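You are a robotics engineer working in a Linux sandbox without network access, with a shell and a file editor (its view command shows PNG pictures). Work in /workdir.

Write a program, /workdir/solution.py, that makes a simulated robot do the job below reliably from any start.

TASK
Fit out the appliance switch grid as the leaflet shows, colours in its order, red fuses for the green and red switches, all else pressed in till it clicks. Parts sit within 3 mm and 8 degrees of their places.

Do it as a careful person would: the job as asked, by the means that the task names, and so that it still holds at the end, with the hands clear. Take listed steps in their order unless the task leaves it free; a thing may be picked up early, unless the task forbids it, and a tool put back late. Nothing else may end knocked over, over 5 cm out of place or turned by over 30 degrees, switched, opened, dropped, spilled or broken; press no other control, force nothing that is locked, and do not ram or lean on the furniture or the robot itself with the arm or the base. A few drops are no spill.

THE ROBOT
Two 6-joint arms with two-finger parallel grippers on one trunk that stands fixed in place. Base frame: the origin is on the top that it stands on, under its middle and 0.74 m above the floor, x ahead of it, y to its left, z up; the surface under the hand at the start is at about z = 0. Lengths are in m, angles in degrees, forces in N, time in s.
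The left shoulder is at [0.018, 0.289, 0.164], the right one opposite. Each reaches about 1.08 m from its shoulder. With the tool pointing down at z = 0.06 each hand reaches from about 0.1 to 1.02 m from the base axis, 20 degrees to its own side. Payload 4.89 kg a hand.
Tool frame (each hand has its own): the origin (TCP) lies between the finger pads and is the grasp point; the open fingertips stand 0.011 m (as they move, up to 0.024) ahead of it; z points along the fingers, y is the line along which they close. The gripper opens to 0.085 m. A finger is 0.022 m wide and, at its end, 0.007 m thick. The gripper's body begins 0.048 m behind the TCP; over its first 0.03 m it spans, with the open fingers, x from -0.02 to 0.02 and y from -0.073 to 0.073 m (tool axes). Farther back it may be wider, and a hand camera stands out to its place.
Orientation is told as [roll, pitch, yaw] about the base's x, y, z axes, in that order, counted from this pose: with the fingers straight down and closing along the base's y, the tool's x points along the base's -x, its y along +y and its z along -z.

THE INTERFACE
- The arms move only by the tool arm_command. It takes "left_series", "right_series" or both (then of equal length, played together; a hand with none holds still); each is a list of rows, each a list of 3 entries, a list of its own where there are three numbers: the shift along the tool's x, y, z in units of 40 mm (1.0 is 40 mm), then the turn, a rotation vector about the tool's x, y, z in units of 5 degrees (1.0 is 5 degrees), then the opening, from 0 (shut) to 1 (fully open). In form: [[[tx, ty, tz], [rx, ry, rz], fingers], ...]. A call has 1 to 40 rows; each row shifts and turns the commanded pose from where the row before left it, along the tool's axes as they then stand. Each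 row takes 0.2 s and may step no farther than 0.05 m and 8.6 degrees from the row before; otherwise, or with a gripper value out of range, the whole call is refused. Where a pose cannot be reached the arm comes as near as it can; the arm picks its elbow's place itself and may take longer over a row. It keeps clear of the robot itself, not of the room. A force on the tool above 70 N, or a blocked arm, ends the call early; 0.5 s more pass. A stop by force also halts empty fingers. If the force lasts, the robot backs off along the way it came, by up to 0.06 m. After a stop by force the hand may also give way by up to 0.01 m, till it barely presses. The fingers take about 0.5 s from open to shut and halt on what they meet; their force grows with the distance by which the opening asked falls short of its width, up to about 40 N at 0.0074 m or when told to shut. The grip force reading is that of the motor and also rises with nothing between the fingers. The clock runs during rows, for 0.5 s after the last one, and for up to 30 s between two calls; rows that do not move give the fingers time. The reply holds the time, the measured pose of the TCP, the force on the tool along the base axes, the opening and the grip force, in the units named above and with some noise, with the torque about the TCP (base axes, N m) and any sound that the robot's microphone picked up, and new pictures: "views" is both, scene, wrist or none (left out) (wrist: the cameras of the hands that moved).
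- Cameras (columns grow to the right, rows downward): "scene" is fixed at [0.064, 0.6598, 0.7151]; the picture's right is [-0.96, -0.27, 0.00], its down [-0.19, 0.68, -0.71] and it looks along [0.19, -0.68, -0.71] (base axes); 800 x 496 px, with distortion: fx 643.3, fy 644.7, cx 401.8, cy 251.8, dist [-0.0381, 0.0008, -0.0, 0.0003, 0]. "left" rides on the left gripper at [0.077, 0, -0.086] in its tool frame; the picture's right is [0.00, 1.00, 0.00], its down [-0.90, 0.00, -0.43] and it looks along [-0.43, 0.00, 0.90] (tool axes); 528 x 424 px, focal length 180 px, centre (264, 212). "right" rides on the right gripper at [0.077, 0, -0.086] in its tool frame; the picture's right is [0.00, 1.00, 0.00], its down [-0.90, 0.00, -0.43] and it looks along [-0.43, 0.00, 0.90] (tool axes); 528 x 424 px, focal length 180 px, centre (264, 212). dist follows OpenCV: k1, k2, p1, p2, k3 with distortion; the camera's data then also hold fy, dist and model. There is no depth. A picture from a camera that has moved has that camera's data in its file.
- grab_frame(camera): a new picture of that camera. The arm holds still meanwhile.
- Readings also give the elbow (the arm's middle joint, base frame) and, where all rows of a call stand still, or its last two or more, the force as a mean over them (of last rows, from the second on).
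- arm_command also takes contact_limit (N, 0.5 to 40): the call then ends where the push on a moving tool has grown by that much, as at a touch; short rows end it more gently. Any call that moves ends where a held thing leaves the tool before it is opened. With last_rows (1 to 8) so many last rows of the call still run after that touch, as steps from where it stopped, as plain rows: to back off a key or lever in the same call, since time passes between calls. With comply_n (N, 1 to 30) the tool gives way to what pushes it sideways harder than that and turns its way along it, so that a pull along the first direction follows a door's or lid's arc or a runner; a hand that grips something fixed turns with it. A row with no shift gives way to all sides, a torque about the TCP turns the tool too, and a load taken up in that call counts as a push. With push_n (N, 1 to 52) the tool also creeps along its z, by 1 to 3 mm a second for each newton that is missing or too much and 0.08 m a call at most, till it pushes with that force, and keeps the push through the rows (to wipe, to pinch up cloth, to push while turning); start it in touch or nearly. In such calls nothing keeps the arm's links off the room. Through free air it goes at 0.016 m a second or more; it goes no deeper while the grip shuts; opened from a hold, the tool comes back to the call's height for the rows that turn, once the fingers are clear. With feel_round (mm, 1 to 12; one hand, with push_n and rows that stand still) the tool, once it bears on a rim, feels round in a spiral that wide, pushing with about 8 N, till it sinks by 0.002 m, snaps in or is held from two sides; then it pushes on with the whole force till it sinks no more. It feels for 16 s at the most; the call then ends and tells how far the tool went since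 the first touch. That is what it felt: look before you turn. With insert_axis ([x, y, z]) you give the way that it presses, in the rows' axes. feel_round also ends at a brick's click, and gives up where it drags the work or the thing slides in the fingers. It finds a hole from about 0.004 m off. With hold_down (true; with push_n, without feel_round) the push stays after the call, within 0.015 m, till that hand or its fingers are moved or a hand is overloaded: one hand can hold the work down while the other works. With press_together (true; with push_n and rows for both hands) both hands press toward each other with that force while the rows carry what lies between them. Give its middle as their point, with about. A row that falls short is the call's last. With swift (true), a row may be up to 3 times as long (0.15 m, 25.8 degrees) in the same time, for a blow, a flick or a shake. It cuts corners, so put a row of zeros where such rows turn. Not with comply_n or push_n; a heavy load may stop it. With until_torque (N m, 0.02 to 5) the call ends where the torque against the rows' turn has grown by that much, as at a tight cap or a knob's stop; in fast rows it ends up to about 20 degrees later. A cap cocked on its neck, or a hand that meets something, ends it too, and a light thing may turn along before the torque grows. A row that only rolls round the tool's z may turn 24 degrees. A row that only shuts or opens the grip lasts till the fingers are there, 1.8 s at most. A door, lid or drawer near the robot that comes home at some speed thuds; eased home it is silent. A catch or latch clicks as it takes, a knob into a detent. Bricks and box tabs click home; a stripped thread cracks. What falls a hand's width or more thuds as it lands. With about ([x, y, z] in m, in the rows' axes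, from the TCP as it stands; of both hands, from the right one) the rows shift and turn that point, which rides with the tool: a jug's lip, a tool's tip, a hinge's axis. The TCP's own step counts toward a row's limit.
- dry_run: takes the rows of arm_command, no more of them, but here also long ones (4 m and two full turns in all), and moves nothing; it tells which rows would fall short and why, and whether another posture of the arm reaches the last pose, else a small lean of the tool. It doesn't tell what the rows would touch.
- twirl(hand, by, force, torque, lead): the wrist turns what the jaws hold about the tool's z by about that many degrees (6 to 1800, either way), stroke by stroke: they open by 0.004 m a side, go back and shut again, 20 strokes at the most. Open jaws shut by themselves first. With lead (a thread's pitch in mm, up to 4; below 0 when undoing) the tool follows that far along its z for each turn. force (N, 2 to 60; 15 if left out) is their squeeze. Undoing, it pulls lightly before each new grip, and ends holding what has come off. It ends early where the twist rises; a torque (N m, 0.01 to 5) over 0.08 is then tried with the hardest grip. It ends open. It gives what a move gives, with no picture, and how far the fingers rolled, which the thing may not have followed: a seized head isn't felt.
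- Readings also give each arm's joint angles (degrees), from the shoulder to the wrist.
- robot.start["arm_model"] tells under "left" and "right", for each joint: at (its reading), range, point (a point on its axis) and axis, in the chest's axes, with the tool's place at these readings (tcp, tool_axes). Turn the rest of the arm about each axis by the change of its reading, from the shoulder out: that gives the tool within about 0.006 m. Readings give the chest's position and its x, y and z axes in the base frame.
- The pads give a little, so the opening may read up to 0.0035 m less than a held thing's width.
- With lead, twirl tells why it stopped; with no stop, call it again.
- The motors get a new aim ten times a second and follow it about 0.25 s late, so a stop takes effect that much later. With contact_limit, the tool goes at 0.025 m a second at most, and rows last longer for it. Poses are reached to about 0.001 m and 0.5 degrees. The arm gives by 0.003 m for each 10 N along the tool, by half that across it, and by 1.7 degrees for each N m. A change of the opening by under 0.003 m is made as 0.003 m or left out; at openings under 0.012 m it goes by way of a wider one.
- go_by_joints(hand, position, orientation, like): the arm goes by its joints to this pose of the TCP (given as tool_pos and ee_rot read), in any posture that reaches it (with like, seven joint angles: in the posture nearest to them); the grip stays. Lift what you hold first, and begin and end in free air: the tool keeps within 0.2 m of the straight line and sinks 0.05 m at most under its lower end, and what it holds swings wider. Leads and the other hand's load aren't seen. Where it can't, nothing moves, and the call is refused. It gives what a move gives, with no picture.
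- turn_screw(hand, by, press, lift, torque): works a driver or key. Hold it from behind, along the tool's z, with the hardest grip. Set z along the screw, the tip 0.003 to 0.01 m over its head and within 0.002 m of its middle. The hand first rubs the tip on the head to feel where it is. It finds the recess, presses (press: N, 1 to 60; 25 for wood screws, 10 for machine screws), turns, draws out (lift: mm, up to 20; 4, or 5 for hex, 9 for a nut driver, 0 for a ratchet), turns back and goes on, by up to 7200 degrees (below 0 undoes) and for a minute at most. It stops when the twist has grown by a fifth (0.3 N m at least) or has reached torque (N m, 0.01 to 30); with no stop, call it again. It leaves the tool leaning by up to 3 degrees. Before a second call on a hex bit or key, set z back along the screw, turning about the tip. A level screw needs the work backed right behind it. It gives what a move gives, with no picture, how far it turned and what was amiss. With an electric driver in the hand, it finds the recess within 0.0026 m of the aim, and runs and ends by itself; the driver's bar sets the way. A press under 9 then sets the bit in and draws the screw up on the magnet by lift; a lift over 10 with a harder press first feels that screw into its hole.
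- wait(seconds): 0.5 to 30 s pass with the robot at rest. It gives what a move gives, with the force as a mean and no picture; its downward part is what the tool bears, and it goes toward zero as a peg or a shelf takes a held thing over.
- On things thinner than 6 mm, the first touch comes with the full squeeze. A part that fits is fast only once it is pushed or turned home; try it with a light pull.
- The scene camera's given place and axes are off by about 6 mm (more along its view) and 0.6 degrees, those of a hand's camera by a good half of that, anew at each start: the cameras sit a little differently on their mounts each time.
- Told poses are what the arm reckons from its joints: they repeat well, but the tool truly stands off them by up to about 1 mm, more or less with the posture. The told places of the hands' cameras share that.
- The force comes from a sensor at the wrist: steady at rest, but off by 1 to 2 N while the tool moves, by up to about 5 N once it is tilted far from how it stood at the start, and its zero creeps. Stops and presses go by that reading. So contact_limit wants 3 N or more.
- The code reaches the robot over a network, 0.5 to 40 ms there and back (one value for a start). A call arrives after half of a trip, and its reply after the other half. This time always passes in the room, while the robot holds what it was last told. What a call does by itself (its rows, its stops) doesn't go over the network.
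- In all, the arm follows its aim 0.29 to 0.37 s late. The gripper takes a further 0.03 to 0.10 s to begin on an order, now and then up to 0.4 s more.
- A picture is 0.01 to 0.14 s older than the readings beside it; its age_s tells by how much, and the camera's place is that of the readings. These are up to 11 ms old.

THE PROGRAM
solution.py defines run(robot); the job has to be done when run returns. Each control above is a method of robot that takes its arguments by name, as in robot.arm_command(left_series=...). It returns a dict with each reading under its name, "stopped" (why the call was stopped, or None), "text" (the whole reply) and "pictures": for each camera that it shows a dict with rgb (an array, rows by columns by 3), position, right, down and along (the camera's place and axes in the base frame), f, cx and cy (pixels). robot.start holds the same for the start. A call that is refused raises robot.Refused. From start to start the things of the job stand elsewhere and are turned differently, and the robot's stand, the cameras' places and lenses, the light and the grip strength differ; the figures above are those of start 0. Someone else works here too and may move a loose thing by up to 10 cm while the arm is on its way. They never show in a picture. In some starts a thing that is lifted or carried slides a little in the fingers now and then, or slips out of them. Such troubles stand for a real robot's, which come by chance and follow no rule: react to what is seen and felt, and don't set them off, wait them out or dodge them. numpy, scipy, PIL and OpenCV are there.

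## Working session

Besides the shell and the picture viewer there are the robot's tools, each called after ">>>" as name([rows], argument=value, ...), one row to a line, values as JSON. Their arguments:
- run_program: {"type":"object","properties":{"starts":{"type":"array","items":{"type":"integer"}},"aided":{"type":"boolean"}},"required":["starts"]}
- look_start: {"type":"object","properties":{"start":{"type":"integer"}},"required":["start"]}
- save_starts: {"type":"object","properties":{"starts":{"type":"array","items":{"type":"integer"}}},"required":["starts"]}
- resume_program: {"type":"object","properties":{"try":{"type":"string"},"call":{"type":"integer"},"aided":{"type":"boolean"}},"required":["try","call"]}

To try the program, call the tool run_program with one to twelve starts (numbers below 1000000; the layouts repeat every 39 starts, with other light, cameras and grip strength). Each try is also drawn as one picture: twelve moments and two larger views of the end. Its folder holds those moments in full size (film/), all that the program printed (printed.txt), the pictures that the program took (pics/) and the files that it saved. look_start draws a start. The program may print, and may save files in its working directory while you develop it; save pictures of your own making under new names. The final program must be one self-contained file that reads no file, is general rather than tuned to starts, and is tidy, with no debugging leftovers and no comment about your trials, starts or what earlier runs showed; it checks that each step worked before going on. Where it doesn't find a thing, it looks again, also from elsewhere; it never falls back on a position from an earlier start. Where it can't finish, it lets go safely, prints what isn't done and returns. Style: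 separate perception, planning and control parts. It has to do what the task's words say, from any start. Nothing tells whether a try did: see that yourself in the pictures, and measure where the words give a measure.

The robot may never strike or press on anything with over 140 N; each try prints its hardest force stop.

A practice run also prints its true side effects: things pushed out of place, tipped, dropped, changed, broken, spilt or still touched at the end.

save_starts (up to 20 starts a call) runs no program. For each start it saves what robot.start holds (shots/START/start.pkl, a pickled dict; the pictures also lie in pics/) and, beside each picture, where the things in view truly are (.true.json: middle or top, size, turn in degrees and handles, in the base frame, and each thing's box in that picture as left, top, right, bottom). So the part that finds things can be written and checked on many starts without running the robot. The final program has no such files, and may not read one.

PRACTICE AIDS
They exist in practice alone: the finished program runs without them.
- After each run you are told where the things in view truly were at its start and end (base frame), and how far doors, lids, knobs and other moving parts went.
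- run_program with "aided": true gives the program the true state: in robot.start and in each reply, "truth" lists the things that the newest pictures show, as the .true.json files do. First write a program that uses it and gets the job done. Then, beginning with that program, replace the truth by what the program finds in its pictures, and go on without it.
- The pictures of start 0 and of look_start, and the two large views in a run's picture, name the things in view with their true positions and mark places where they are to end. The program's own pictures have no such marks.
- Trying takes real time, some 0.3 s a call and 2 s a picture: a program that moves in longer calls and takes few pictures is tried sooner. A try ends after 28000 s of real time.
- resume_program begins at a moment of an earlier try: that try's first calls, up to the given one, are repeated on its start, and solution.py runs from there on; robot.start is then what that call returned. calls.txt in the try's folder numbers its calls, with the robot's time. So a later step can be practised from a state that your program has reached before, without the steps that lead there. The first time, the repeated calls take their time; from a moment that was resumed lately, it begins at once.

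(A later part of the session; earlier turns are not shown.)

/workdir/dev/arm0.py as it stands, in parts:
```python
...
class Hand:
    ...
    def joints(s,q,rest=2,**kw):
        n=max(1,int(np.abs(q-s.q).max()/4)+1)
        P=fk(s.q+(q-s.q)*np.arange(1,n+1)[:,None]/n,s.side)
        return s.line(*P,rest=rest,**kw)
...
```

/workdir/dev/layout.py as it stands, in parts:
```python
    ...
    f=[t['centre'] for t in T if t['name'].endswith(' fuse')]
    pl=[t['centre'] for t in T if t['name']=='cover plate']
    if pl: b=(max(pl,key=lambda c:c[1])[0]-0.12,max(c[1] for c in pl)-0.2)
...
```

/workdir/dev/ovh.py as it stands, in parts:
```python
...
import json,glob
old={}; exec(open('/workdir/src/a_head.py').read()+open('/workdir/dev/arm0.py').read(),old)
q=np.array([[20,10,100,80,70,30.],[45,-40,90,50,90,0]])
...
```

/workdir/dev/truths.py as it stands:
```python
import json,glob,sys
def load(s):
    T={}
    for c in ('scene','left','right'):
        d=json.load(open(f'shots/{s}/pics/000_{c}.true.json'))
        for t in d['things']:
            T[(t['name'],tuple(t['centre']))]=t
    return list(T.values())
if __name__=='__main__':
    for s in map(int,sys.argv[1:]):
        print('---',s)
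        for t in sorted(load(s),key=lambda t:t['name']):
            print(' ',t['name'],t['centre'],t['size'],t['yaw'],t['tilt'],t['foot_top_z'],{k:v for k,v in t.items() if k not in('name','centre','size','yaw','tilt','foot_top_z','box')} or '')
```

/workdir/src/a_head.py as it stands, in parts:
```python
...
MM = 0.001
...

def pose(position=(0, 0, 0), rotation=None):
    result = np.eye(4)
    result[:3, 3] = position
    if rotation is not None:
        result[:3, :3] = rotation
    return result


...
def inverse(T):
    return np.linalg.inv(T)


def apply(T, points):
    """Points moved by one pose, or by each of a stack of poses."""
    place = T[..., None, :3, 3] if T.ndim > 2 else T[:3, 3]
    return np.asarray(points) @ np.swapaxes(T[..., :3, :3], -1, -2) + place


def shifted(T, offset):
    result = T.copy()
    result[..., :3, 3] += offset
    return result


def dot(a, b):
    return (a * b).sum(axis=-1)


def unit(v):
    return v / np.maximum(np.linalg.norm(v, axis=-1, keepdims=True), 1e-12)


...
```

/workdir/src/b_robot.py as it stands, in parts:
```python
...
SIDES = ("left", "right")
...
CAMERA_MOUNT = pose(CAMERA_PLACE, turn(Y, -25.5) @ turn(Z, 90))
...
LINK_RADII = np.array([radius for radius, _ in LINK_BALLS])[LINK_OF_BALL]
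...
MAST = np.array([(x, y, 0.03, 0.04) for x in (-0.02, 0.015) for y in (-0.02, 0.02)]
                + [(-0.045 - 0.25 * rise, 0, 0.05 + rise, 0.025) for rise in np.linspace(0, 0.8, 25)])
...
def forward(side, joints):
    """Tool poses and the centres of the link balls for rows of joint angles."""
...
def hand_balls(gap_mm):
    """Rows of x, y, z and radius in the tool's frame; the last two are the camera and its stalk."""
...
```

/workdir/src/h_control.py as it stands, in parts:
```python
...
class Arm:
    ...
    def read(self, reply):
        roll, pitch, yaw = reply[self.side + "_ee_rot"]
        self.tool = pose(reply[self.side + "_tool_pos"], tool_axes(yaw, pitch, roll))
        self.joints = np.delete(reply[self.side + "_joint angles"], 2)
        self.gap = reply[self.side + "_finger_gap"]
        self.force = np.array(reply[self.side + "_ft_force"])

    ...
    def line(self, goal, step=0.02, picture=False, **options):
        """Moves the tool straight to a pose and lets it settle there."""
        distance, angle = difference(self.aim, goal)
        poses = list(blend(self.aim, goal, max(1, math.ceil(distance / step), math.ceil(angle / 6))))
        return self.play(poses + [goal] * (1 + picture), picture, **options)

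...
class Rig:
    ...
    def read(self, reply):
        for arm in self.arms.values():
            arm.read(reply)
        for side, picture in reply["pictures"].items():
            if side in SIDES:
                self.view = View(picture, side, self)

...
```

View /workdir/view/a.png

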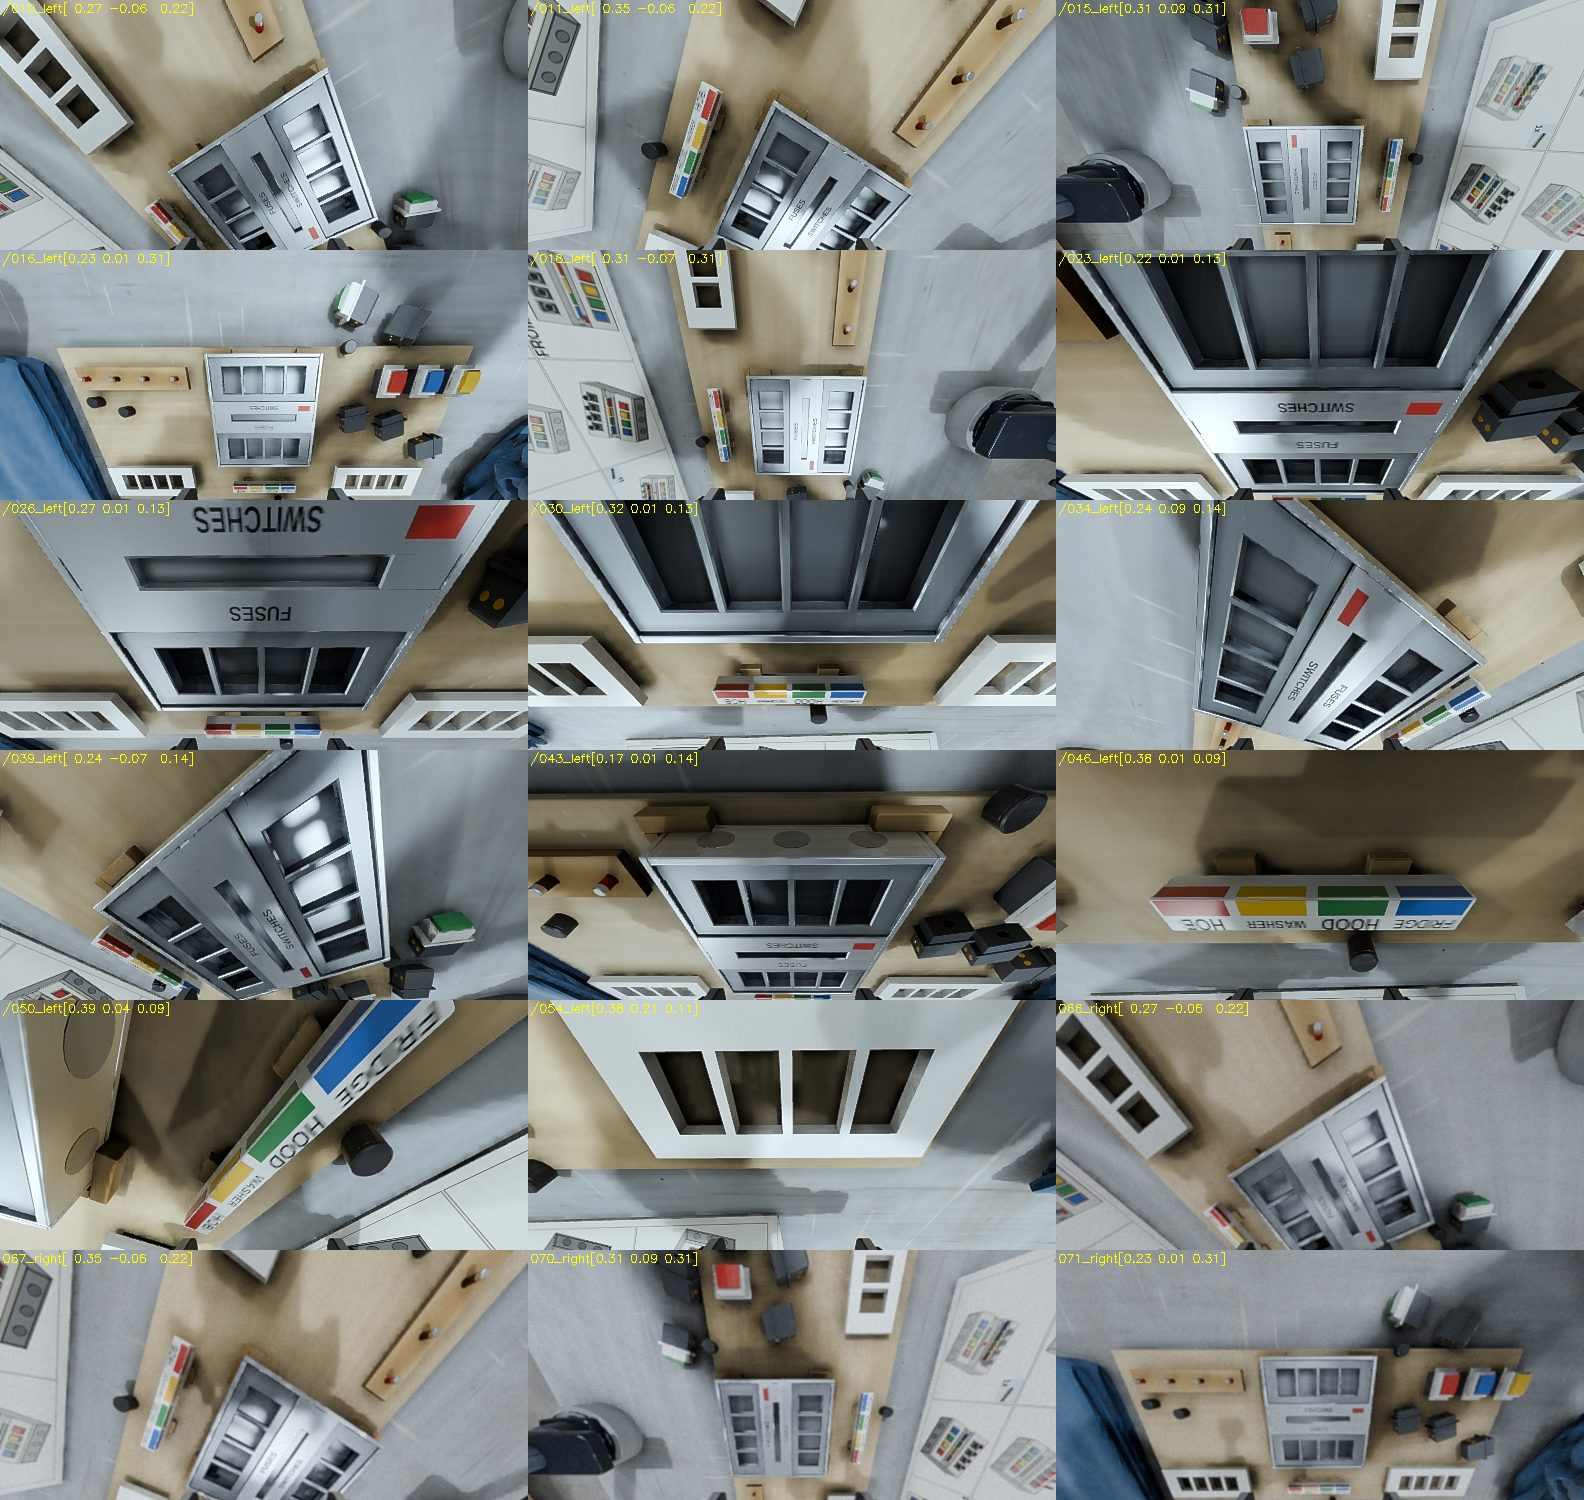

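```bash
cd /workdir; cat > src/c_solids.py <<'E'
# ----------------------------------------------------------------------------
# Shapes: things are put together from convex solids, measured in millimetres
# ----------------------------------------------------------------------------

GROUND, DARK, WHITE, METAL, WOOD, BRASS, BROWN, BLUE, GREEN, YELLOW, RED = range(11)
COLOUR_NAMES = {BLUE: "blue", GREEN: "green", YELLOW: "yellow", RED: "red", BROWN: "brown"}


@dataclass
class Solid:
    """What lies between two polygons. A round solid has no edges between its sides."""
    rims: np.ndarray
    material: int
    round: bool = False

    def moved(self, T):
        return Solid(apply(T, self.rims), self.material, self.round)

    def planes(self):
        """Outward normal and offset of each side, of the bottom and of the top."""
        lower, upper = self.rims
        sides = unit(np.cross(np.roll(lower, -1, axis=0) - lower, upper - lower))
        up = unit(np.cross(lower[1] - lower[0], lower[2] - lower[1]))
        normals = np.vstack([sides, -up, up])
        return np.column_stack([normals, -dot(normals, np.vstack([lower, lower[0], upper[0]]))])

    def edges(self):
        """The ends of each edge, the two faces that meet there, and whether they meet smoothly."""
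        count = len(self.rims[0])
        for side in range(count):
            yield self.rims[:, side], (side, (side - 1) % count), self.round
            for level in (0, 1):
                yield self.rims[level, [side, (side + 1) % count]], (side, count + level), False


def loft(lower, upper, heights, material, round=False):
    rims = [np.column_stack([outline, np.full(len(outline), z)]) for outline, z in zip((lower, upper), heights)]
    return Solid(np.array(rims) * MM, material, round)


def block(xs, ys, zs, material, chamfer=0.0):
    """A block from ranges; a single number is a width about zero. The chamfer narrows its foot."""
    (x0, x1), (y0, y1) = (sorted(span) if np.ndim(span) else (-span / 2, span / 2) for span in (xs, ys))
    upper = np.array([(x0, y0), (x1, y0), (x1, y1), (x0, y1)], float)
    return loft(upper - chamfer * np.sign(upper - upper.mean(axis=0)), upper, zs, material)


def cylinder(diameter, zs, material, sides=16):
    angles = np.linspace(0, 2 * math.pi, sides, endpoint=False)
    outline = np.column_stack([np.cos(angles), np.sin(angles)]) * diameter / (1 + math.cos(math.pi / sides))
    return loft(outline, outline, zs, material, round=True)


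def moved(solids, T):
    return [solid.moved(T) for solid in solids]


def bounds(solids):
    """The pose and the half sizes of the upright block that holds the solids."""
    corners = np.vstack([solid.rims.reshape(-1, 3) for solid in solids])
    return pose((corners.min(axis=0) + corners.max(axis=0)) / 2), np.ptp(corners, axis=0) / 2


class Shape:
    """Solids made ready for casting rays, with points spread along their edges."""

    def __init__(self, solids, spacing=2.5 * MM):
        self.solids = solids
        planes = [solid.planes() for solid in solids]
        counts = [len(own) for own in planes]
        self.planes, self.first_plane = np.float32(np.vstack(planes)), np.cumsum([0] + counts[:-1])
        self.solid_of_plane = np.repeat(np.arange(len(solids)), counts)
        for index, (solid, own) in enumerate(zip(solids, planes)):
            own[:-2 * solid.round] = index + 2
        materials = np.repeat([solid.material for solid in solids], counts)
        surfaces = np.column_stack([np.round(np.vstack(planes), 5) + 0.0, materials])
        self.surfaces = np.append(np.unique(surfaces, axis=0, return_inverse=True)[1], -1)
        self.materials = np.append(materials, GROUND)
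        samples = []
        for solid, first in zip(solids, self.first_plane):
            for (start, end), faces, smooth in solid.edges():
                count = math.ceil(np.linalg.norm(end - start) / spacing)
                step = (end - start) / count
                samples += [(start + (k + 0.5) * step, step, first + faces, smooth) for k in range(count)]
        self.points, self.steps, self.faces, self.smooth = map(np.array, zip(*samples))

    def cast(self, origins, rays):
        """How many ray lengths away the shape is met, and on which plane; -1 where it is missed."""
        normals, offsets = self.planes[:, :3], self.planes[:, 3:]
        slopes = normals @ np.float32(rays).T + np.float32(1e-12)
        crossings = (normals @ np.float32(origins).T + offsets) / -slopes
        entries = np.where(slopes < 0, crossings, -np.inf)
        entry = np.maximum.reduceat(entries, self.first_plane)
        leave = np.minimum.reduceat(np.where(slopes < 0, np.inf, crossings), self.first_plane)
        entry[(entry > leave) | (entry < 0)] = np.inf
        solid, depth = entry.argmin(axis=0), entry.min(axis=0)
        plane = ((entries == depth) & (self.solid_of_plane[:, None] == solid)).argmax(axis=0)
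        return depth, np.where(np.isfinite(depth), plane, -1)
E
cat > src/d_view.py <<'E'
# ----------------------------------------------------------------------------
# Perception: pictures
# ----------------------------------------------------------------------------


@dataclass
class Lens:
    """What has been learnt about one hand camera."""
    mount: np.ndarray = field(default_factory=lambda: np.eye(4))
    gains: np.ndarray = field(default_factory=lambda: np.ones(3))


def sample(image, pixels):
    """Bilinear values of an image at pixel positions of any shape; zero outside."""
    flat = np.float32(pixels.reshape(-1, 2))
    padded = np.concatenate([flat, np.zeros((1024 - len(flat) % 1024, 2), np.float32)]).reshape(-1, 1024, 2)
    values = cv2.remap(image, padded, None, cv2.INTER_LINEAR, borderMode=cv2.BORDER_CONSTANT)
    return values.reshape(-1, *image.shape[2:])[:len(flat)].reshape(pixels.shape[:-1] + image.shape[2:])


def blurred(image, sigma):
    return cv2.GaussianBlur(image, (0, 0), sigma)


class View:
    def __init__(self, picture, side, lens, hand, robot):
        """hand: balls of the camera's own hand, in the tool's frame; robot: all other balls."""
        axes = np.column_stack([picture[key] for key in ("right", "down", "along")])
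        self.told = pose(picture["position"], Rotation.from_matrix(axes).as_matrix())
        self.tool = self.told @ inverse(CAMERA_MOUNT)
        self.rgb, self.side, self.lens = picture["rgb"], side, lens
        self.focal, self.centre = picture["f"], np.float32([picture["cx"], picture["cy"]]) - 0.5
        self.balls = np.vstack([placed(self.tool, hand), robot])
        self.layers = {}

    @property
    def pose(self):
        return self.told @ self.lens.mount

    @property
    def eye(self):
        return self.pose[:3, 3]

    def local(self, points):
        camera = self.pose
        return (points - camera[:3, 3]) @ camera[:3, :3]

    def pixels(self, local):
        return local[..., :2] / np.maximum(local[..., 2:], 1e-4) * self.focal + self.centre

    def project(self, points):
        return self.pixels(self.local(points))

    def sees(self, points):
        return sample(self.clear, self.project(points)) > 0.99

    def layer(self, make, *settings):
        """An image made from this view, kept for further use."""
        if (make, settings) not in self.layers:
            self.layers[make, settings] = make(self, *settings)
        return self.layers[make, settings]

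    @property
    def clear(self):
        return self.layer(clear_layer)


def clear_layer(view):
    """1 where the robot does not hide the scene."""
    height, width = view.rgb.shape[:2]
    flat = (np.mgrid[0.5:width:2, 0.5:height:2].T - view.centre) / view.focal
    rays = np.float32(unit(np.dstack([flat, np.ones(flat.shape[:2])])))
    centres, radii = view.local(view.balls[:, :3]), view.balls[:, 3]
    ahead = (centres[:, 2] > -radii / 2) & (np.linalg.norm(centres, axis=1) > radii)
    cones = centres[ahead] / np.sqrt(dot(centres, centres)[ahead] - radii[ahead] ** 2)[:, None]
    shown = np.float32([(row @ np.float32(cones.T)).max(axis=-1) < 1 for row in rays])
    mask = cv2.resize(shown, (width, height), interpolation=cv2.INTER_NEAREST)
    return cv2.erode(mask, np.ones((5, 5)), borderType=cv2.BORDER_CONSTANT, borderValue=0)


def colour_layer(view):
    return blurred(np.float32(view.rgb * view.lens.gains), 0.6)


def edge_layer(view, blur):
    """Edges of any contrast at about unit strength, as the cosine and sine of twice their direction."""
    if blur:
        return blurred(view.layer(edge_layer, 0), blur) * math.hypot(1, 1.3 * blur)
    colour = view.layer(colour_layer)
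    level = blurred(colour.mean(axis=2), 1.5)[..., None] + 25
    across, down = (cv2.Scharr(colour, -1, *order, scale=1 / 32) / level for order in ((1, 0), (0, 1)))
    energy = (across ** 2 + down ** 2).mean(axis=2)
    floor = 0.012 ** 2 + 4 * np.median(energy)
    directions = np.dstack([(down ** 2 - across ** 2).mean(axis=2), -2 * (across * down).mean(axis=2)])
    return np.float32(directions * (view.clear / (cv2.dilate(energy, np.ones((3, 3))) + floor))[..., None])
E
cat > src/e_fit.py <<'E'
# ----------------------------------------------------------------------------
# Perception: fitting shapes to the edges in several views
# ----------------------------------------------------------------------------

CHANCE = 0.2
PROFILE = np.arange(-7.0, 8.0)
FREE = np.array([10 * MM] * 3 + [20.0] * 3)
LEVEL = np.array([10 * MM, 10 * MM, 0.3 * MM, 0.2, 0.2, 20.0])


class Outline:
    """The edge points of a shape that one view would show, for each of a stack of poses."""

    def __init__(self, shape, view, poses, cover=None):
        """cover: a shape, in the base frame, that may stand in the way."""
        self.view, self.count = view, len(poses)
        eyes = apply(inverse(poses), view.eye[None])[:, 0]
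        facing = (eyes @ shape.planes[:, :3].T + shape.planes[:, 3] > 0)[:, shape.faces]
        which, index = np.nonzero(np.where(shape.smooth, facing[..., 0] != facing[..., 1], facing.any(axis=-1)))
        points, steps, origins = shape.points[index], shape.steps[index], eyes[which]
        rays = points - origins
        ranges = np.linalg.norm(rays, axis=1)
        aside = np.cross(rays, steps)
        lengths = np.linalg.norm(aside, axis=1) / ranges ** 2 * view.focal
        aside = unit(aside) * (0.6 * ranges / view.focal)[:, None]
        sides = np.column_stack([shape.cast(origins, rays + sign * aside)[1] for sign in (-1, 1)])
        keep = shape.surfaces[sides[:, 0]] != shape.surfaces[sides[:, 1]]
        keep[keep] = (1 - shape.cast(origins[keep], rays[keep])[0]) * ranges[keep] < 0.4 * MM
        self.which, self.points, self.steps, self.aside = which[keep], points[keep], steps[keep], aside[keep]
        self.materials = shape.materials[sides[keep]]
        self.weights = lengths[keep] * np.where(self.materials[:, 0] == self.materials[:, 1], 0.5, 1.0)
        if cover is not None:
            rays = self.placed(poses)[0] - view.eye
            self.weights *= (1 - cover.cast(view.eye[None], rays)[0]) * ranges[keep] < 1.5 * MM

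    def placed(self, poses):
        """Points, steps along the edges and steps across them, in the base frame."""
        own = poses[self.which]
        turned = np.stack([self.points, self.steps, self.aside], axis=1) @ own[:, :3, :3].transpose(0, 2, 1)
        return turned[:, 0] + own[:, :3, 3], turned[:, 1], turned[:, 2]

    def totals(self, values):
        """Sums of per-point values for each pose."""
        return np.array([np.bincount(self.which, column, self.count) for column in values.reshape(len(values), -1).T]
                        ).T.reshape(self.count, *values.shape[1:])


def edge_response(view, points, steps, blur):
    """How strongly the view shows edges at these points, running along these steps (camera's frame)."""
    pixels = view.pixels(points)
    dx, dy = (steps[..., axis] * points[..., 2] - steps[..., 2] * points[..., axis] for axis in (0, 1))
    edges = sample(view.layer(edge_layer, blur), pixels)
    return (edges[..., 0] * (dx * dx - dy * dy) + edges[..., 1] * 2 * dx * dy) / (dx * dx + dy * dy + 1e-20)


def sweep(shape, views, rotations, places, blur):
    """The length of edge, in pixels, that is found for the shape with each rotation at each place."""
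    scores = np.zeros((len(rotations), len(places)))
    poses = np.array([pose(places.mean(axis=0), rotation) for rotation in rotations])
    for view in views:
        outline = Outline(shape, view, poses)
        points, steps, _ = outline.placed(poses)
        points, steps = np.float32(view.local(points)), np.float32(steps @ view.pose[:3, :3])
        offsets = np.float32((places - places.mean(axis=0)) @ view.pose[:3, :3])
        for turn_index in range(len(rotations)):
            own = outline.which == turn_index
            for first in range(0, len(places), 500):
                response = edge_response(view, points[own] + offsets[first:first + 500, None], steps[own], blur)
                scores[turn_index, first:first + 500] += np.clip(response, 0, 1) @ outline.weights[own]
    return scores


def edge_offsets(outline, poses, reach):
    """How each edge point would have to move to lie on the picture's nearest good edge.

    Returns the points, the way across the edge in pixels per metre, the offsets in pixels and their weights."""
    view = outline.view
    points, _, aside = outline.placed(poses)
    pixels = view.project(points)
    way = view.project(points + aside) - pixels
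    spots = pixels[:, None] + PROFILE[:, None] * unit(way)[:, None]
    colours = sample(view.layer(colour_layer), spots)
    slopes = np.linalg.norm(colours[:, 2:] - colours[:, :-2], axis=-1)
    before, here, after = slopes[:, :-2], slopes[:, 1:-1], slopes[:, 2:]
    contrast = (here / (colours[:, 2:-2].sum(axis=-1) + 75)) ** 2
    offsets = PROFILE[2:-2] + 0.5 * (before - after) / np.minimum(before - 2 * here + after, -1e-6)
    clear = sample(view.clear, spots[:, 2:-2]) > 0.99
    merit = (here >= before) * (here > after) * clear * contrast / (contrast + 0.04 ** 2)
    merit = merit * np.exp(-0.5 * (offsets / reach) ** 2)
    rows, best = np.arange(len(points)), merit.argmax(axis=1)
    scale = np.linalg.norm(way, axis=1) / dot(aside, aside)
    return points, aside * scale[:, None], offsets[rows, best].clip(-6, 6), merit[rows, best] * outline.weights


def nudged(poses, steps):
    """Poses shifted and turned about their origins by rows of six numbers (metres and radians)."""
    result = shifted(poses, steps[..., :3])
    result[..., :3, :3] = Rotation.from_rotvec(steps[..., 3:]).as_matrix() @ poses[..., :3, :3]
    return result


def pose_errors(poses, expected):
    spins = Rotation.from_matrix(poses[..., :3, :3] @ np.swapaxes(expected[..., :3, :3], -1, -2)).as_rotvec()
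    return np.concatenate([poses[..., :3, 3] - expected[..., :3, 3], spins], axis=-1)


def firmness(freedom, axes=np.eye(3)):
    """Turns how far a pose may be off, along and about these axes, into weights that hold it."""
    frame = np.kron(np.eye(2), axes)
    return frame @ np.diag(np.append(freedom[:3], np.radians(freedom[3:])) ** -2.0) @ frame.T


def refine(shape, views, poses, hold, reaches=(3, 2, 1.4, 1, 0.8), cover=None):
    """Draws a stack of poses onto the edges in the views, against the weights that hold them."""
    expected = poses
    for stage, reach in enumerate(reaches):
        if stage % 2 == 0:
            outlines = [Outline(shape, view, poses, cover) for view in views]
        for _ in range(2):
            normal, right = hold + np.zeros((len(poses), 6, 6)), -pose_errors(poses, expected) @ hold
            for outline in outlines:
                points, way, offsets, weights = edge_offsets(outline, poses, reach)
                rows = np.hstack([way, np.cross(points - poses[outline.which, :3, 3], way)])
                weighted = rows * (weights / 10)[:, None]
                normal += outline.totals(weighted[:, :, None] * rows[:, None])
                right += outline.totals(weighted * offsets[:, None])
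            poses = nudged(poses, np.linalg.solve(normal, right[..., None])[..., 0])
    return poses


def support(shape, views, poses, cover=None):
    """For each pose: the length of edge that the views bear out, and the length that they should."""
    found, due = np.zeros((2, len(poses)))
    for view in views:
        outline = Outline(shape, view, poses, cover)
        points, steps, _ = outline.placed(poses)
        weights = outline.weights * view.sees(points)
        response = edge_response(view, view.local(points), steps @ view.pose[:3, :3], 0)
        found += outline.totals(weights * np.clip(1.4 * response, 0, 1))
        due += outline.totals(weights)
    return found, due
E
cat > dev/lib.py <<'E'
import glob,pickle,sys,time,os,json
os.environ.setdefault('OMP_NUM_THREADS','1'); os.environ.setdefault('OPENBLAS_NUM_THREADS','1')
sys.path.insert(0,'/workdir/dev')
for f in sorted(glob.glob('/workdir/src/*.py')): exec(compile(open(f).read(),f,'exec'))
cv2.setNumThreads(1)
np.set_printoptions(suppress=True,linewidth=200,precision=4)
import truths
def robot_balls(side,joints,gaps):
    out=[MAST]
    for s in SIDES:
        T,l=forward(s,joints[s]); out.append(np.c_[l[0],LINK_RADII][:-3 if s==side else None])
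        if s!=side: out.append(placed(T[0],hand_balls(round(gaps[s]*1000))))
    return np.vstack(out)
def load_views(run):
    L=pickle.load(open(glob.glob(f'/workdir/runs/{run}/views.pkl')[0],'rb')); lens={s:Lens() for s in SIDES}
    V=[]
    for d in L:
        v=View(d['picture'],d['side'],lens[d['side']],hand_balls(round(d['gaps'][d['side']]*1000))[:-2],robot_balls(d['side'],d['joints'],d['gaps'])); v.log=d; V.append(v)
    return V
def png_views(pattern,mounts=None,gap=85):
    lens={s:Lens() for s in SIDES}; V=[]
    for s,m in (mounts or {}).items(): lens[s].mount=pose(np.array(m[:3])*MM,Rotation.from_rotvec(m[3:],degrees=True).as_matrix())
    for f in sorted(glob.glob(pattern)):
        side=f[:-4].split('_')[-1]
        if side=='scene': continue
        d=json.load(open(f[:-3]+'json')); d['rgb']=cv2.imread(f)[...,::-1].copy()
        v=View(d,side,lens[side],hand_balls(gap)[:-2],MAST); v.name=f.split('/')[-1][:-4]; V.append(v)
    return V
def tile(ims,cols,out='/workdir/view/a.png',scale=1):
    h=max(i.shape[0] for i in ims); w=max(i.shape[1] for i in ims)
    ims=[np.pad(i if i.ndim==3 else np.dstack([i]*3),((0,h-i.shape[0]+2),(0,w-i.shape[1]+2),(0,0))).clip(0,255).astype(np.uint8) for i in ims]
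    while len(ims)%cols: ims.append(ims[0]*0)
    im=np.vstack([np.hstack(ims[k:k+cols]) for k in range(0,len(ims),cols)])
    if scale!=1: im=cv2.resize(im,None,fx=scale,fy=scale,interpolation=cv2.INTER_AREA if scale<1 else cv2.INTER_CUBIC)
    cv2.imwrite(out,im[...,::-1])
def label(im,t,col=(255,255,0)):
    im=np.ascontiguousarray(im.clip(0,255).astype(np.uint8)); cv2.putText(im,str(t),(2,12),0,0.42,col,1); return im
def overlay(view,items,zoom=2,box=None,gamma=0.8,margin=8,size=None,lines=False):
    """items: (shape,pose[,colour]); box: crop x0,y0,x1,y1 or 'auto'"""
    P=[]
    for it in items:
        o=Outline(it[0],view,it[1][None]); p,s,_=o.placed(it[1][None]); ok=view.local(p)[:,2]>0.005
        P.append((view.project(p[ok]),view.project(p[ok]-s[ok]/2),view.project(p[ok]+s[ok]/2),it[2] if len(it)>2 else (0,255,0)))
    if box=='auto':
        q=P[0][0]; q=q[(q[:,0]>0)&(q[:,0]<528)&(q[:,1]>0)&(q[:,1]<424)]
        if not len(q): return np.zeros((10,10,3))
        box=(max(0,int(q[:,0].min())-margin),max(0,int(q[:,1].min())-margin),min(528,int(q[:,0].max())+margin),min(424,int(q[:,1].max())+margin))
    x0,y0,x1,y1=box or (0,0,528,260)
    if size: zoom=max(1,int(size/max(x1-x0,y1-y0))) if size>=2*max(x1-x0,y1-y0) else size/max(x1-x0,y1-y0)
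    im=np.uint8(255*(np.clip(view.rgb*view.lens.gains,0,255)[y0:y1,x0:x1]/255.)**gamma); im=cv2.resize(im,None,fx=zoom,fy=zoom,interpolation=cv2.INTER_CUBIC)
    f=lambda q:tuple(int(v) for v in np.clip(np.round(((q-(x0,y0)+0.5)*zoom-0.5)*16),-1e6,1e6))
    for p,a,b,c in P:
        for q,qa,qb in zip(p,a,b):
            if lines: cv2.line(im,f(qa),f(qb),c,1,cv2.LINE_AA,4)
            else: cv2.circle(im,f(q),10,c,-1,cv2.LINE_AA,4)
    return im
def numbers(T): return np.round(np.r_[T[:3,3]*1000,Rotation.from_matrix(T[:3,:3]).as_rotvec(degrees=True)],2)
def box_truth(s):
    T=truths.load(s%39)
    pl=[t['centre'] for t in T if t['name']=='cover plate']; f=[t['centre'] for t in T if t['name'].endswith(' fuse')]
    if len(pl)==2: return np.array([pl[0][0]-0.12,(pl[0][1]+pl[1][1])/2])
    c=pl[0] if pl else None
    if c: return np.array([c[0]-0.12,c[1]-0.2 if c[1]>0.1 else c[1]+0.2])
    return np.array([f[0][0]+0.05,max(c[1] for c in f)+0.125])
M14={'left':[1.44,3.22,0.53,-0.18,-0.25,0.01],'right':[0.33,-0.45,-1.02,-0.25,0.21,0.12]}
E
cat > dev/m1.py <<'E'
exec(open('/workdir/dev/lib.py').read())
def box_solids(L=156,W=146,wall=3,top=52,deck=48,band=44,sl=91,sw=9,ol=33,ow=24.6,floor=16,row=48,pitch=28,bz=52):
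    S=[block(L,(s*W/2,s*(W/2-wall)),(12,top),METAL) for s in(-1,1)]+[block((s*L/2,s*(L/2-wall)),W,(12,top),METAL) for s in(-1,1)]
    S+=[block(L,W,(12,floor),METAL)]
    for s in (-1,1):
        S+=[block((s*sw/2,s*band/2),W,(12,bz),METAL),block(band,(s*sl/2,s*W/2),(12,bz),METAL)]
        S+=[block((s*band/2,s*(row-ol/2)),W,(12,deck),METAL),block((s*(row+ol/2),s*L/2),W,(12,deck),METAL)]
        e=[-W/2]+[pitch*(k-1.5)+d*ow/2 for k in range(4) for d in(-1,1)]+[W/2]
        S+=[block((s*band/2,s*L/2),(a,b),(12,deck),METAL) for a,b in zip(e[::2],e[1::2])]
    S+=[block((-16,-9),(47,63),(52,52.1),RED),block((-95,175),560,(0,12),WOOD)]
    return S
if __name__=='__main__':
    V={v.name:v for v in png_views('runs/009_start14/pics/*.png',M14)}
    sh=Shape(box_solids(),3*MM); T=pose((0.29,0.01,0))
    t=time.time(); tile([overlay(V[n],[(sh,T)],3,(0,0,528,250)) for n in ('023_left','030_left')],1); print(time.time()-t,len(sh.points),len(sh.planes))
E
python dev/m1.py
```

```text
0.2678513526916504 6000 150
```

View /workdir/view/a.png

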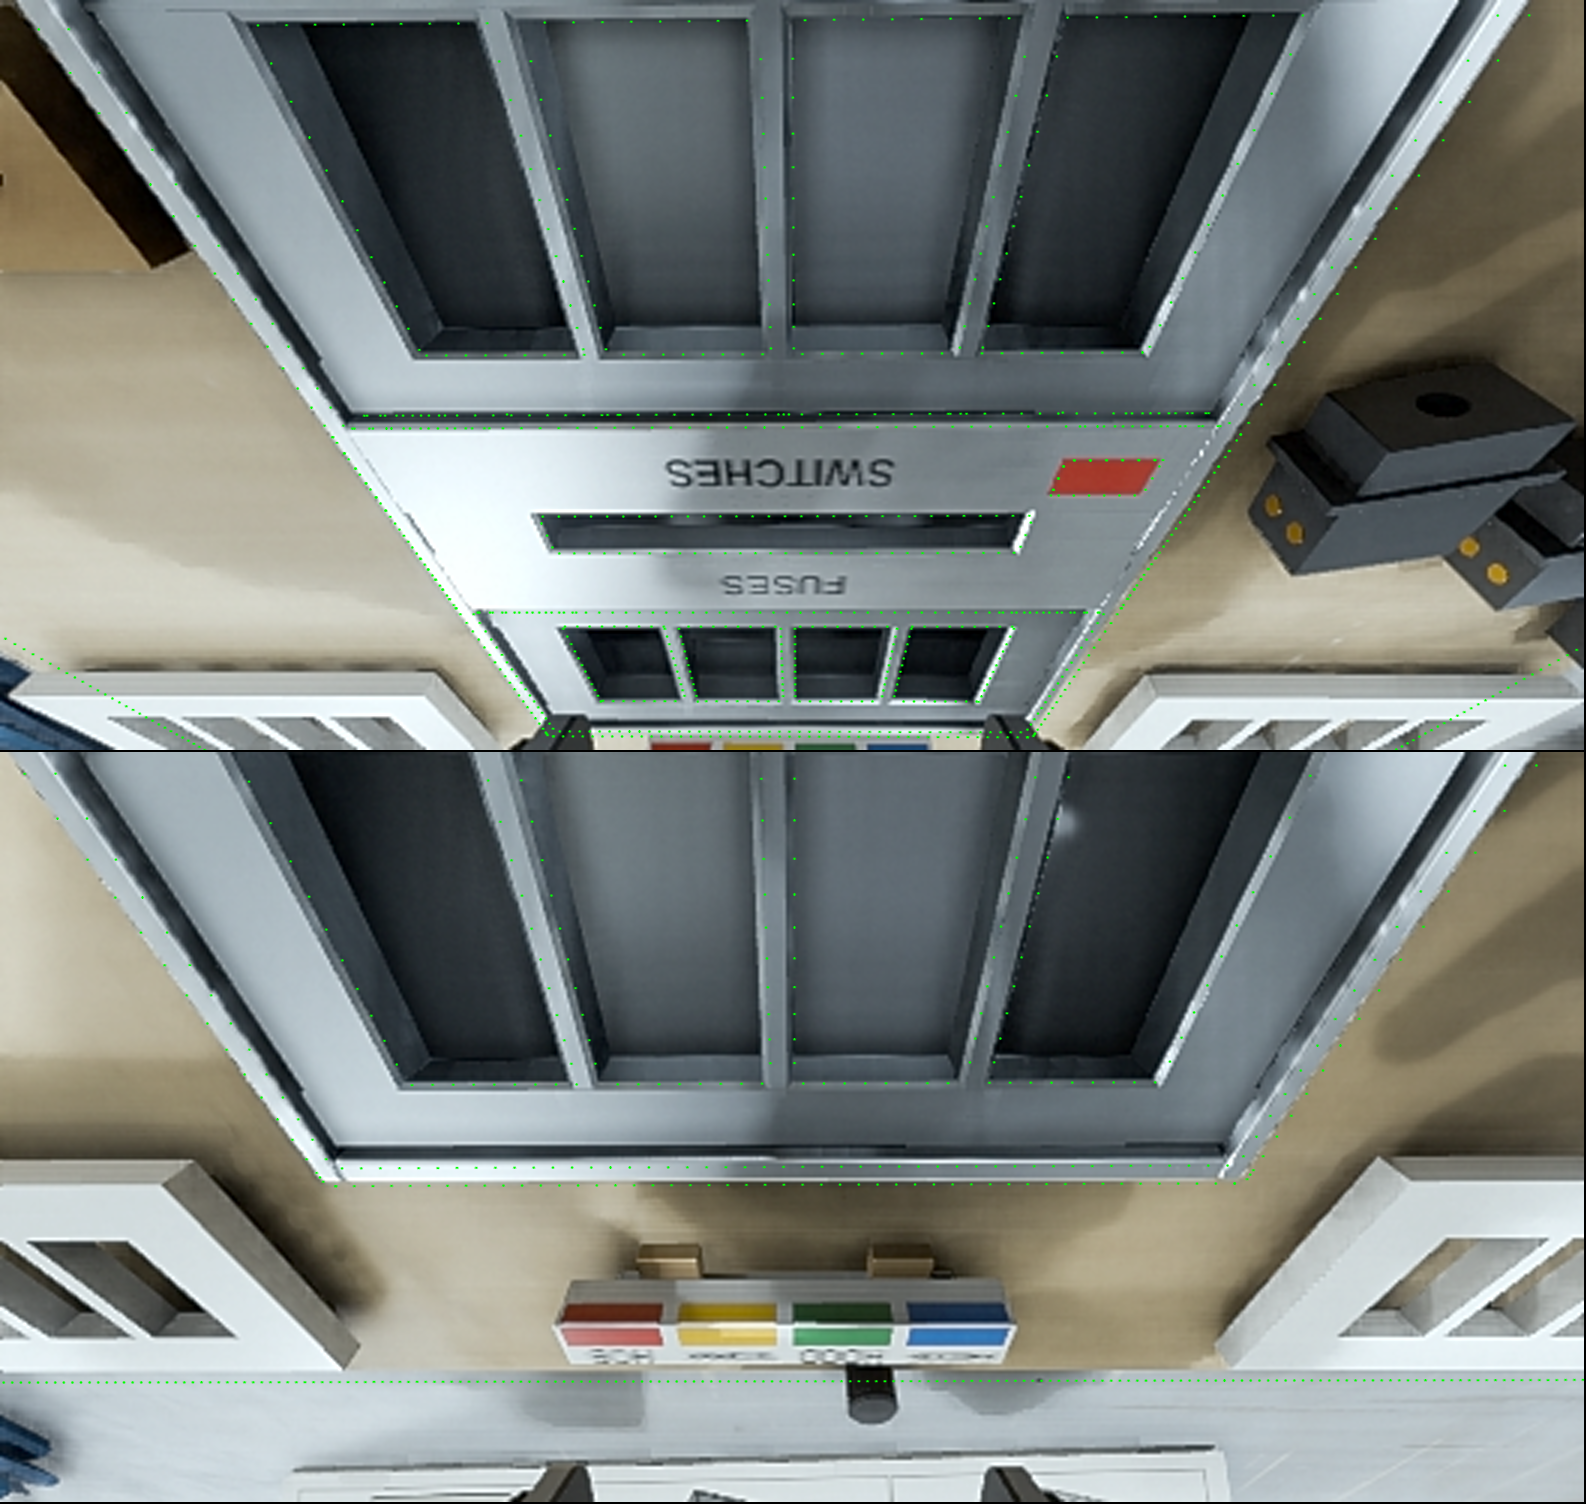

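```bash
cd /workdir; cat > dev/measure.py <<'E'
exec(open('/workdir/dev/lib.py').read())
def sample_index(solids,spacing):
    out=[]
    for i,s in enumerate(solids):
        for j,((a,b),_,_) in enumerate(s.edges()):
            n=math.ceil(np.linalg.norm(b-a)/spacing); out+=[(i,j,(k+.5)/n) for k in range(n)]
    return out
def points_of(solids,index):
    E=[[e[0] for e in s.edges()] for s in solids]
    return np.array([E[i][j][0]*(1-f)+E[i][j][1]*f for i,j,f in index])
def measure(items,params,free,spacing=1.5*MM,reaches=(3,2,1.5,1.2,1,1,.8,.8),vs=(0.4,0.12),quiet=False):
    """items: [make(params)->solids, pose, views, freedom, cover]"""
    from scipy.spatial import cKDTree
    params=dict(params); p0=dict(params); views=list({id(v):v for it in items for v in it[2]}.values()); told0=[v.told.copy() for v in views]; T0=[it[1].copy() for it in items]
    n=len(free)+6*len(items)+6*len(views); vi={id(v):len(free)+6*len(items)+6*k for k,v in enumerate(views)}
    for reach in reaches:
        A=np.zeros((n,n)); b=np.zeros(n); rs=[]
        for k,f in enumerate(free): A[k,k]+=1/9; b[k]-=(params[f]-p0[f])/9
        for k,v in enumerate(views):
            s=slice(vi[id(v)],vi[id(v)]+6); H=firmness(np.array([vs[0]*MM]*3+[vs[1]]*3)); A[s,s]+=H; b[s]-=H@pose_errors(v.told,told0[k])
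        for m,it in enumerate(items):
            make,T,VV,fr=it[:4]; cover=it[4] if len(it)>4 else None
            s=slice(len(free)+6*m,len(free)+6*m+6); H=firmness(fr); A[s,s]+=H; b[s]-=H@pose_errors(T,T0[m])
            so=make(params); sh=Shape(so,spacing); idx=sample_index(so,spacing); tree=cKDTree(sh.points)
            D=np.array([(points_of(make({**params,f:params[f]+.01}),idx)-sh.points)/.01 for f in free]).reshape(len(free),-1,3)
            for v in VV:
                o=Outline(sh,v,T[None],cover)
                if not len(o.points): continue
                P,way,off,w=edge_offsets(o,T[None],reach); ii=tree.query(o.points)[1]
                J=np.zeros((len(P),n)); J[:,:len(free)]=np.einsum('fni,ni->nf',D[:,ii],way@T[:3,:3])
                J[:,s]=np.c_[way,np.cross(P-T[:3,3],way)]; J[:,vi[id(v)]:vi[id(v)]+6]=-np.c_[way,np.cross(P-v.told[:3,3],way)]
                A+=J.T@(J*w[:,None])/3; b+=J.T@(w*off)/3; rs.append((w@off**2,w.sum()))
        x=np.linalg.solve(A,b)
        for k,f in enumerate(free): params[f]+=x[k]
        for m,it in enumerate(items): it[1]=nudged(it[1],x[len(free)+6*m:len(free)+6*m+6])
        for v in views: v.told=nudged(v.told,x[vi[id(v)]:vi[id(v)]+6])
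    sd=np.sqrt(np.diag(np.linalg.inv(A))); r=np.sum(rs,axis=0)
    print('rms',round(np.sqrt(r[0]/r[1]),3),' '.join(f'{f}={params[f]:.2f}({sd[k]:.2f})' for k,f in enumerate(free)))
    if not quiet:
        for it in items: print('  ',numbers(it[1]))
        print('  view corr rms',np.round(np.sqrt(np.mean([pose_errors(v.told,t)**2 for v,t in zip(views,told0)],axis=0))*([1000]*3+[57.3]*3),2))
    return params
E
cat > dev/m1.py <<'E'
exec(open('/workdir/dev/measure.py').read())
from types import SimpleNamespace as NS
P=dict(L=156,W=146,wall=3,top=52,deck=48,under=42,band=44,sl=91,sw=9,ol=33,ow=24.6,row=48,pitch=28,near=-95,far=170,bw=560,r0=-16,r1=-9,r2=47,r3=63,bz=12)
def box_solids(p):
    p=NS(**p); L,W=p.L,p.W
    S=[block(L,(s*W/2,s*(W/2-p.wall)),(12,p.top),METAL) for s in(-1,1)]+[block((s*L/2,s*(L/2-p.wall)),W,(12,p.top),METAL) for s in(-1,1)]
    S+=[block(L,W,(12,14),METAL)]
    for s in (-1,1):
        S+=[block((s*p.sw/2,s*p.band/2),W,(p.under,p.top),METAL),block(p.band,(s*p.sl/2,s*W/2),(p.under,p.top),METAL)]
        S+=[block((s*p.band/2,s*(p.row-p.ol/2)),W,(p.under,p.deck),METAL),block((s*(p.row+p.ol/2),s*L/2),W,(p.under,p.deck),METAL)]
        e=[-W/2]+[p.pitch*(k-1.5)+d*p.ow/2 for k in range(4) for d in(-1,1)]+[W/2]
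        S+=[block((s*p.band/2,s*L/2),(a,b),(p.under,p.deck),METAL) for a,b in zip(e[::2],e[1::2])]
    S+=[block((p.r0,p.r1),(p.r2,p.r3),(p.top,p.top+.1),RED),block((p.near,p.far),p.bw,(0,p.bz),WOOD)]
    return S
if __name__=='__main__':
  for side,rng in (('left',(4,44)),('right',(60,81))):
    V=[v for v in png_views('runs/009_start14/pics/*.png',M14) if rng[0]<=int(v.name[:3])<=rng[1]]
    it=[box_solids,pose((0.29,0.01,0)),V,LEVEL]
    P2=measure([it],P,list(P),3*MM)
    if side=='left': tile([overlay(v,[(Shape(box_solids(P2),2*MM),it[1])],3,(0,0,528,250)) for v in V if v.name[:3] in('034','043')],1)
E
time python dev/m1.py
```

```text
rms 0.43 L=155.56(0.17) W=145.81(0.15) wall=3.50(0.03) top=50.72(0.18) deck=47.48(0.18) under=37.73(0.19) band=43.14(0.08) sl=92.55(0.25) sw=9.97(0.07) ol=33.02(0.06) ow=24.53(0.05) row=47.92(0.06) pitch=28.06(0.04) near=-93.05(0.11) far=171.09(0.27) bw=560.88(0.89) r0=-15.87(0.06) r1=-8.84(0.07) r2=47.35(0.10) r3=63.17(0.12) bz=8.79(0.23)
   [289.91   9.62   0.5    0.22  -0.17   0.07]
  view corr rms [0.34 0.26 0.32 0.08 0.16 0.07]
rms 0.405 L=156.26(0.18) W=146.49(0.16) wall=3.70(0.05) top=49.90(0.13) deck=46.35(0.13) under=46.00(0.15) band=42.35(0.11) sl=91.32(0.49) sw=9.43(0.15) ol=33.04(0.10) ow=23.85(0.08) row=48.14(0.07) pitch=28.05(0.04) near=-94.54(0.18) far=170.27(0.21) bw=579.00(0.97) r0=-15.85(0.15) r1=-9.58(0.16) r2=47.68(0.25) r3=62.91(0.24) bz=8.94(0.26)
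   [290.41  10.44   0.41  -0.04  -0.06   0.03]
  view corr rms [0.2  0.31 0.19 0.09 0.07 0.04]
real	0m12.217s
user	0m11.797s
sys	0m0.188s
```

View /workdir/view/a.png

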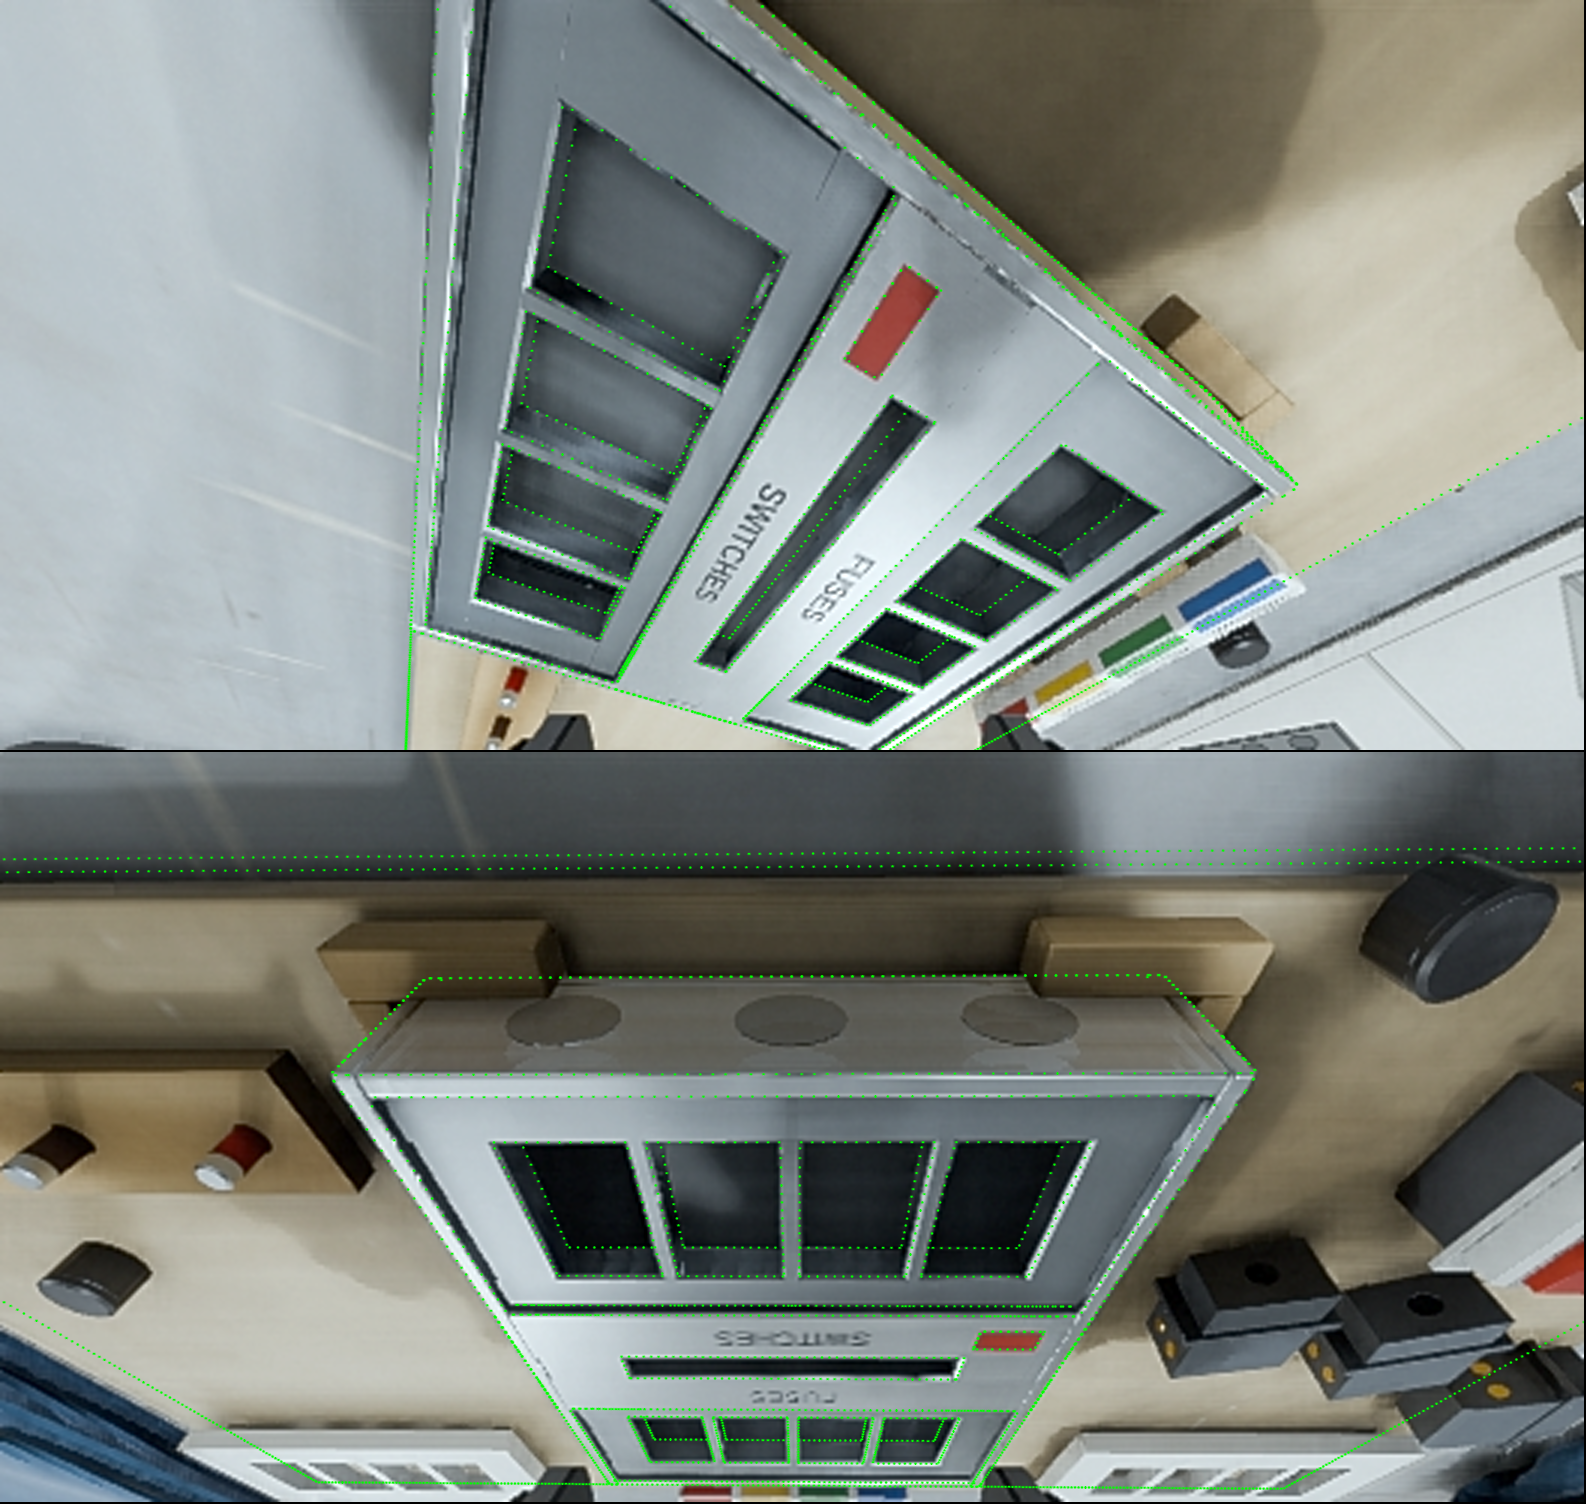

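```bash
cd /workdir; cat > dev/m2.py <<'E'
exec(open('/workdir/dev/measure.py').read())
V=[v for v in png_views('runs/009_start14/pics/*.png',M14) if int(v.name[:3])>=84]
tile([label(np.uint8(255*(v.rgb[:260,60:470]/255)**.7),v.name+str(np.round(v.eye,2))) for v in V],4)
E
python dev/m2.py
```

```text
(no output)
```

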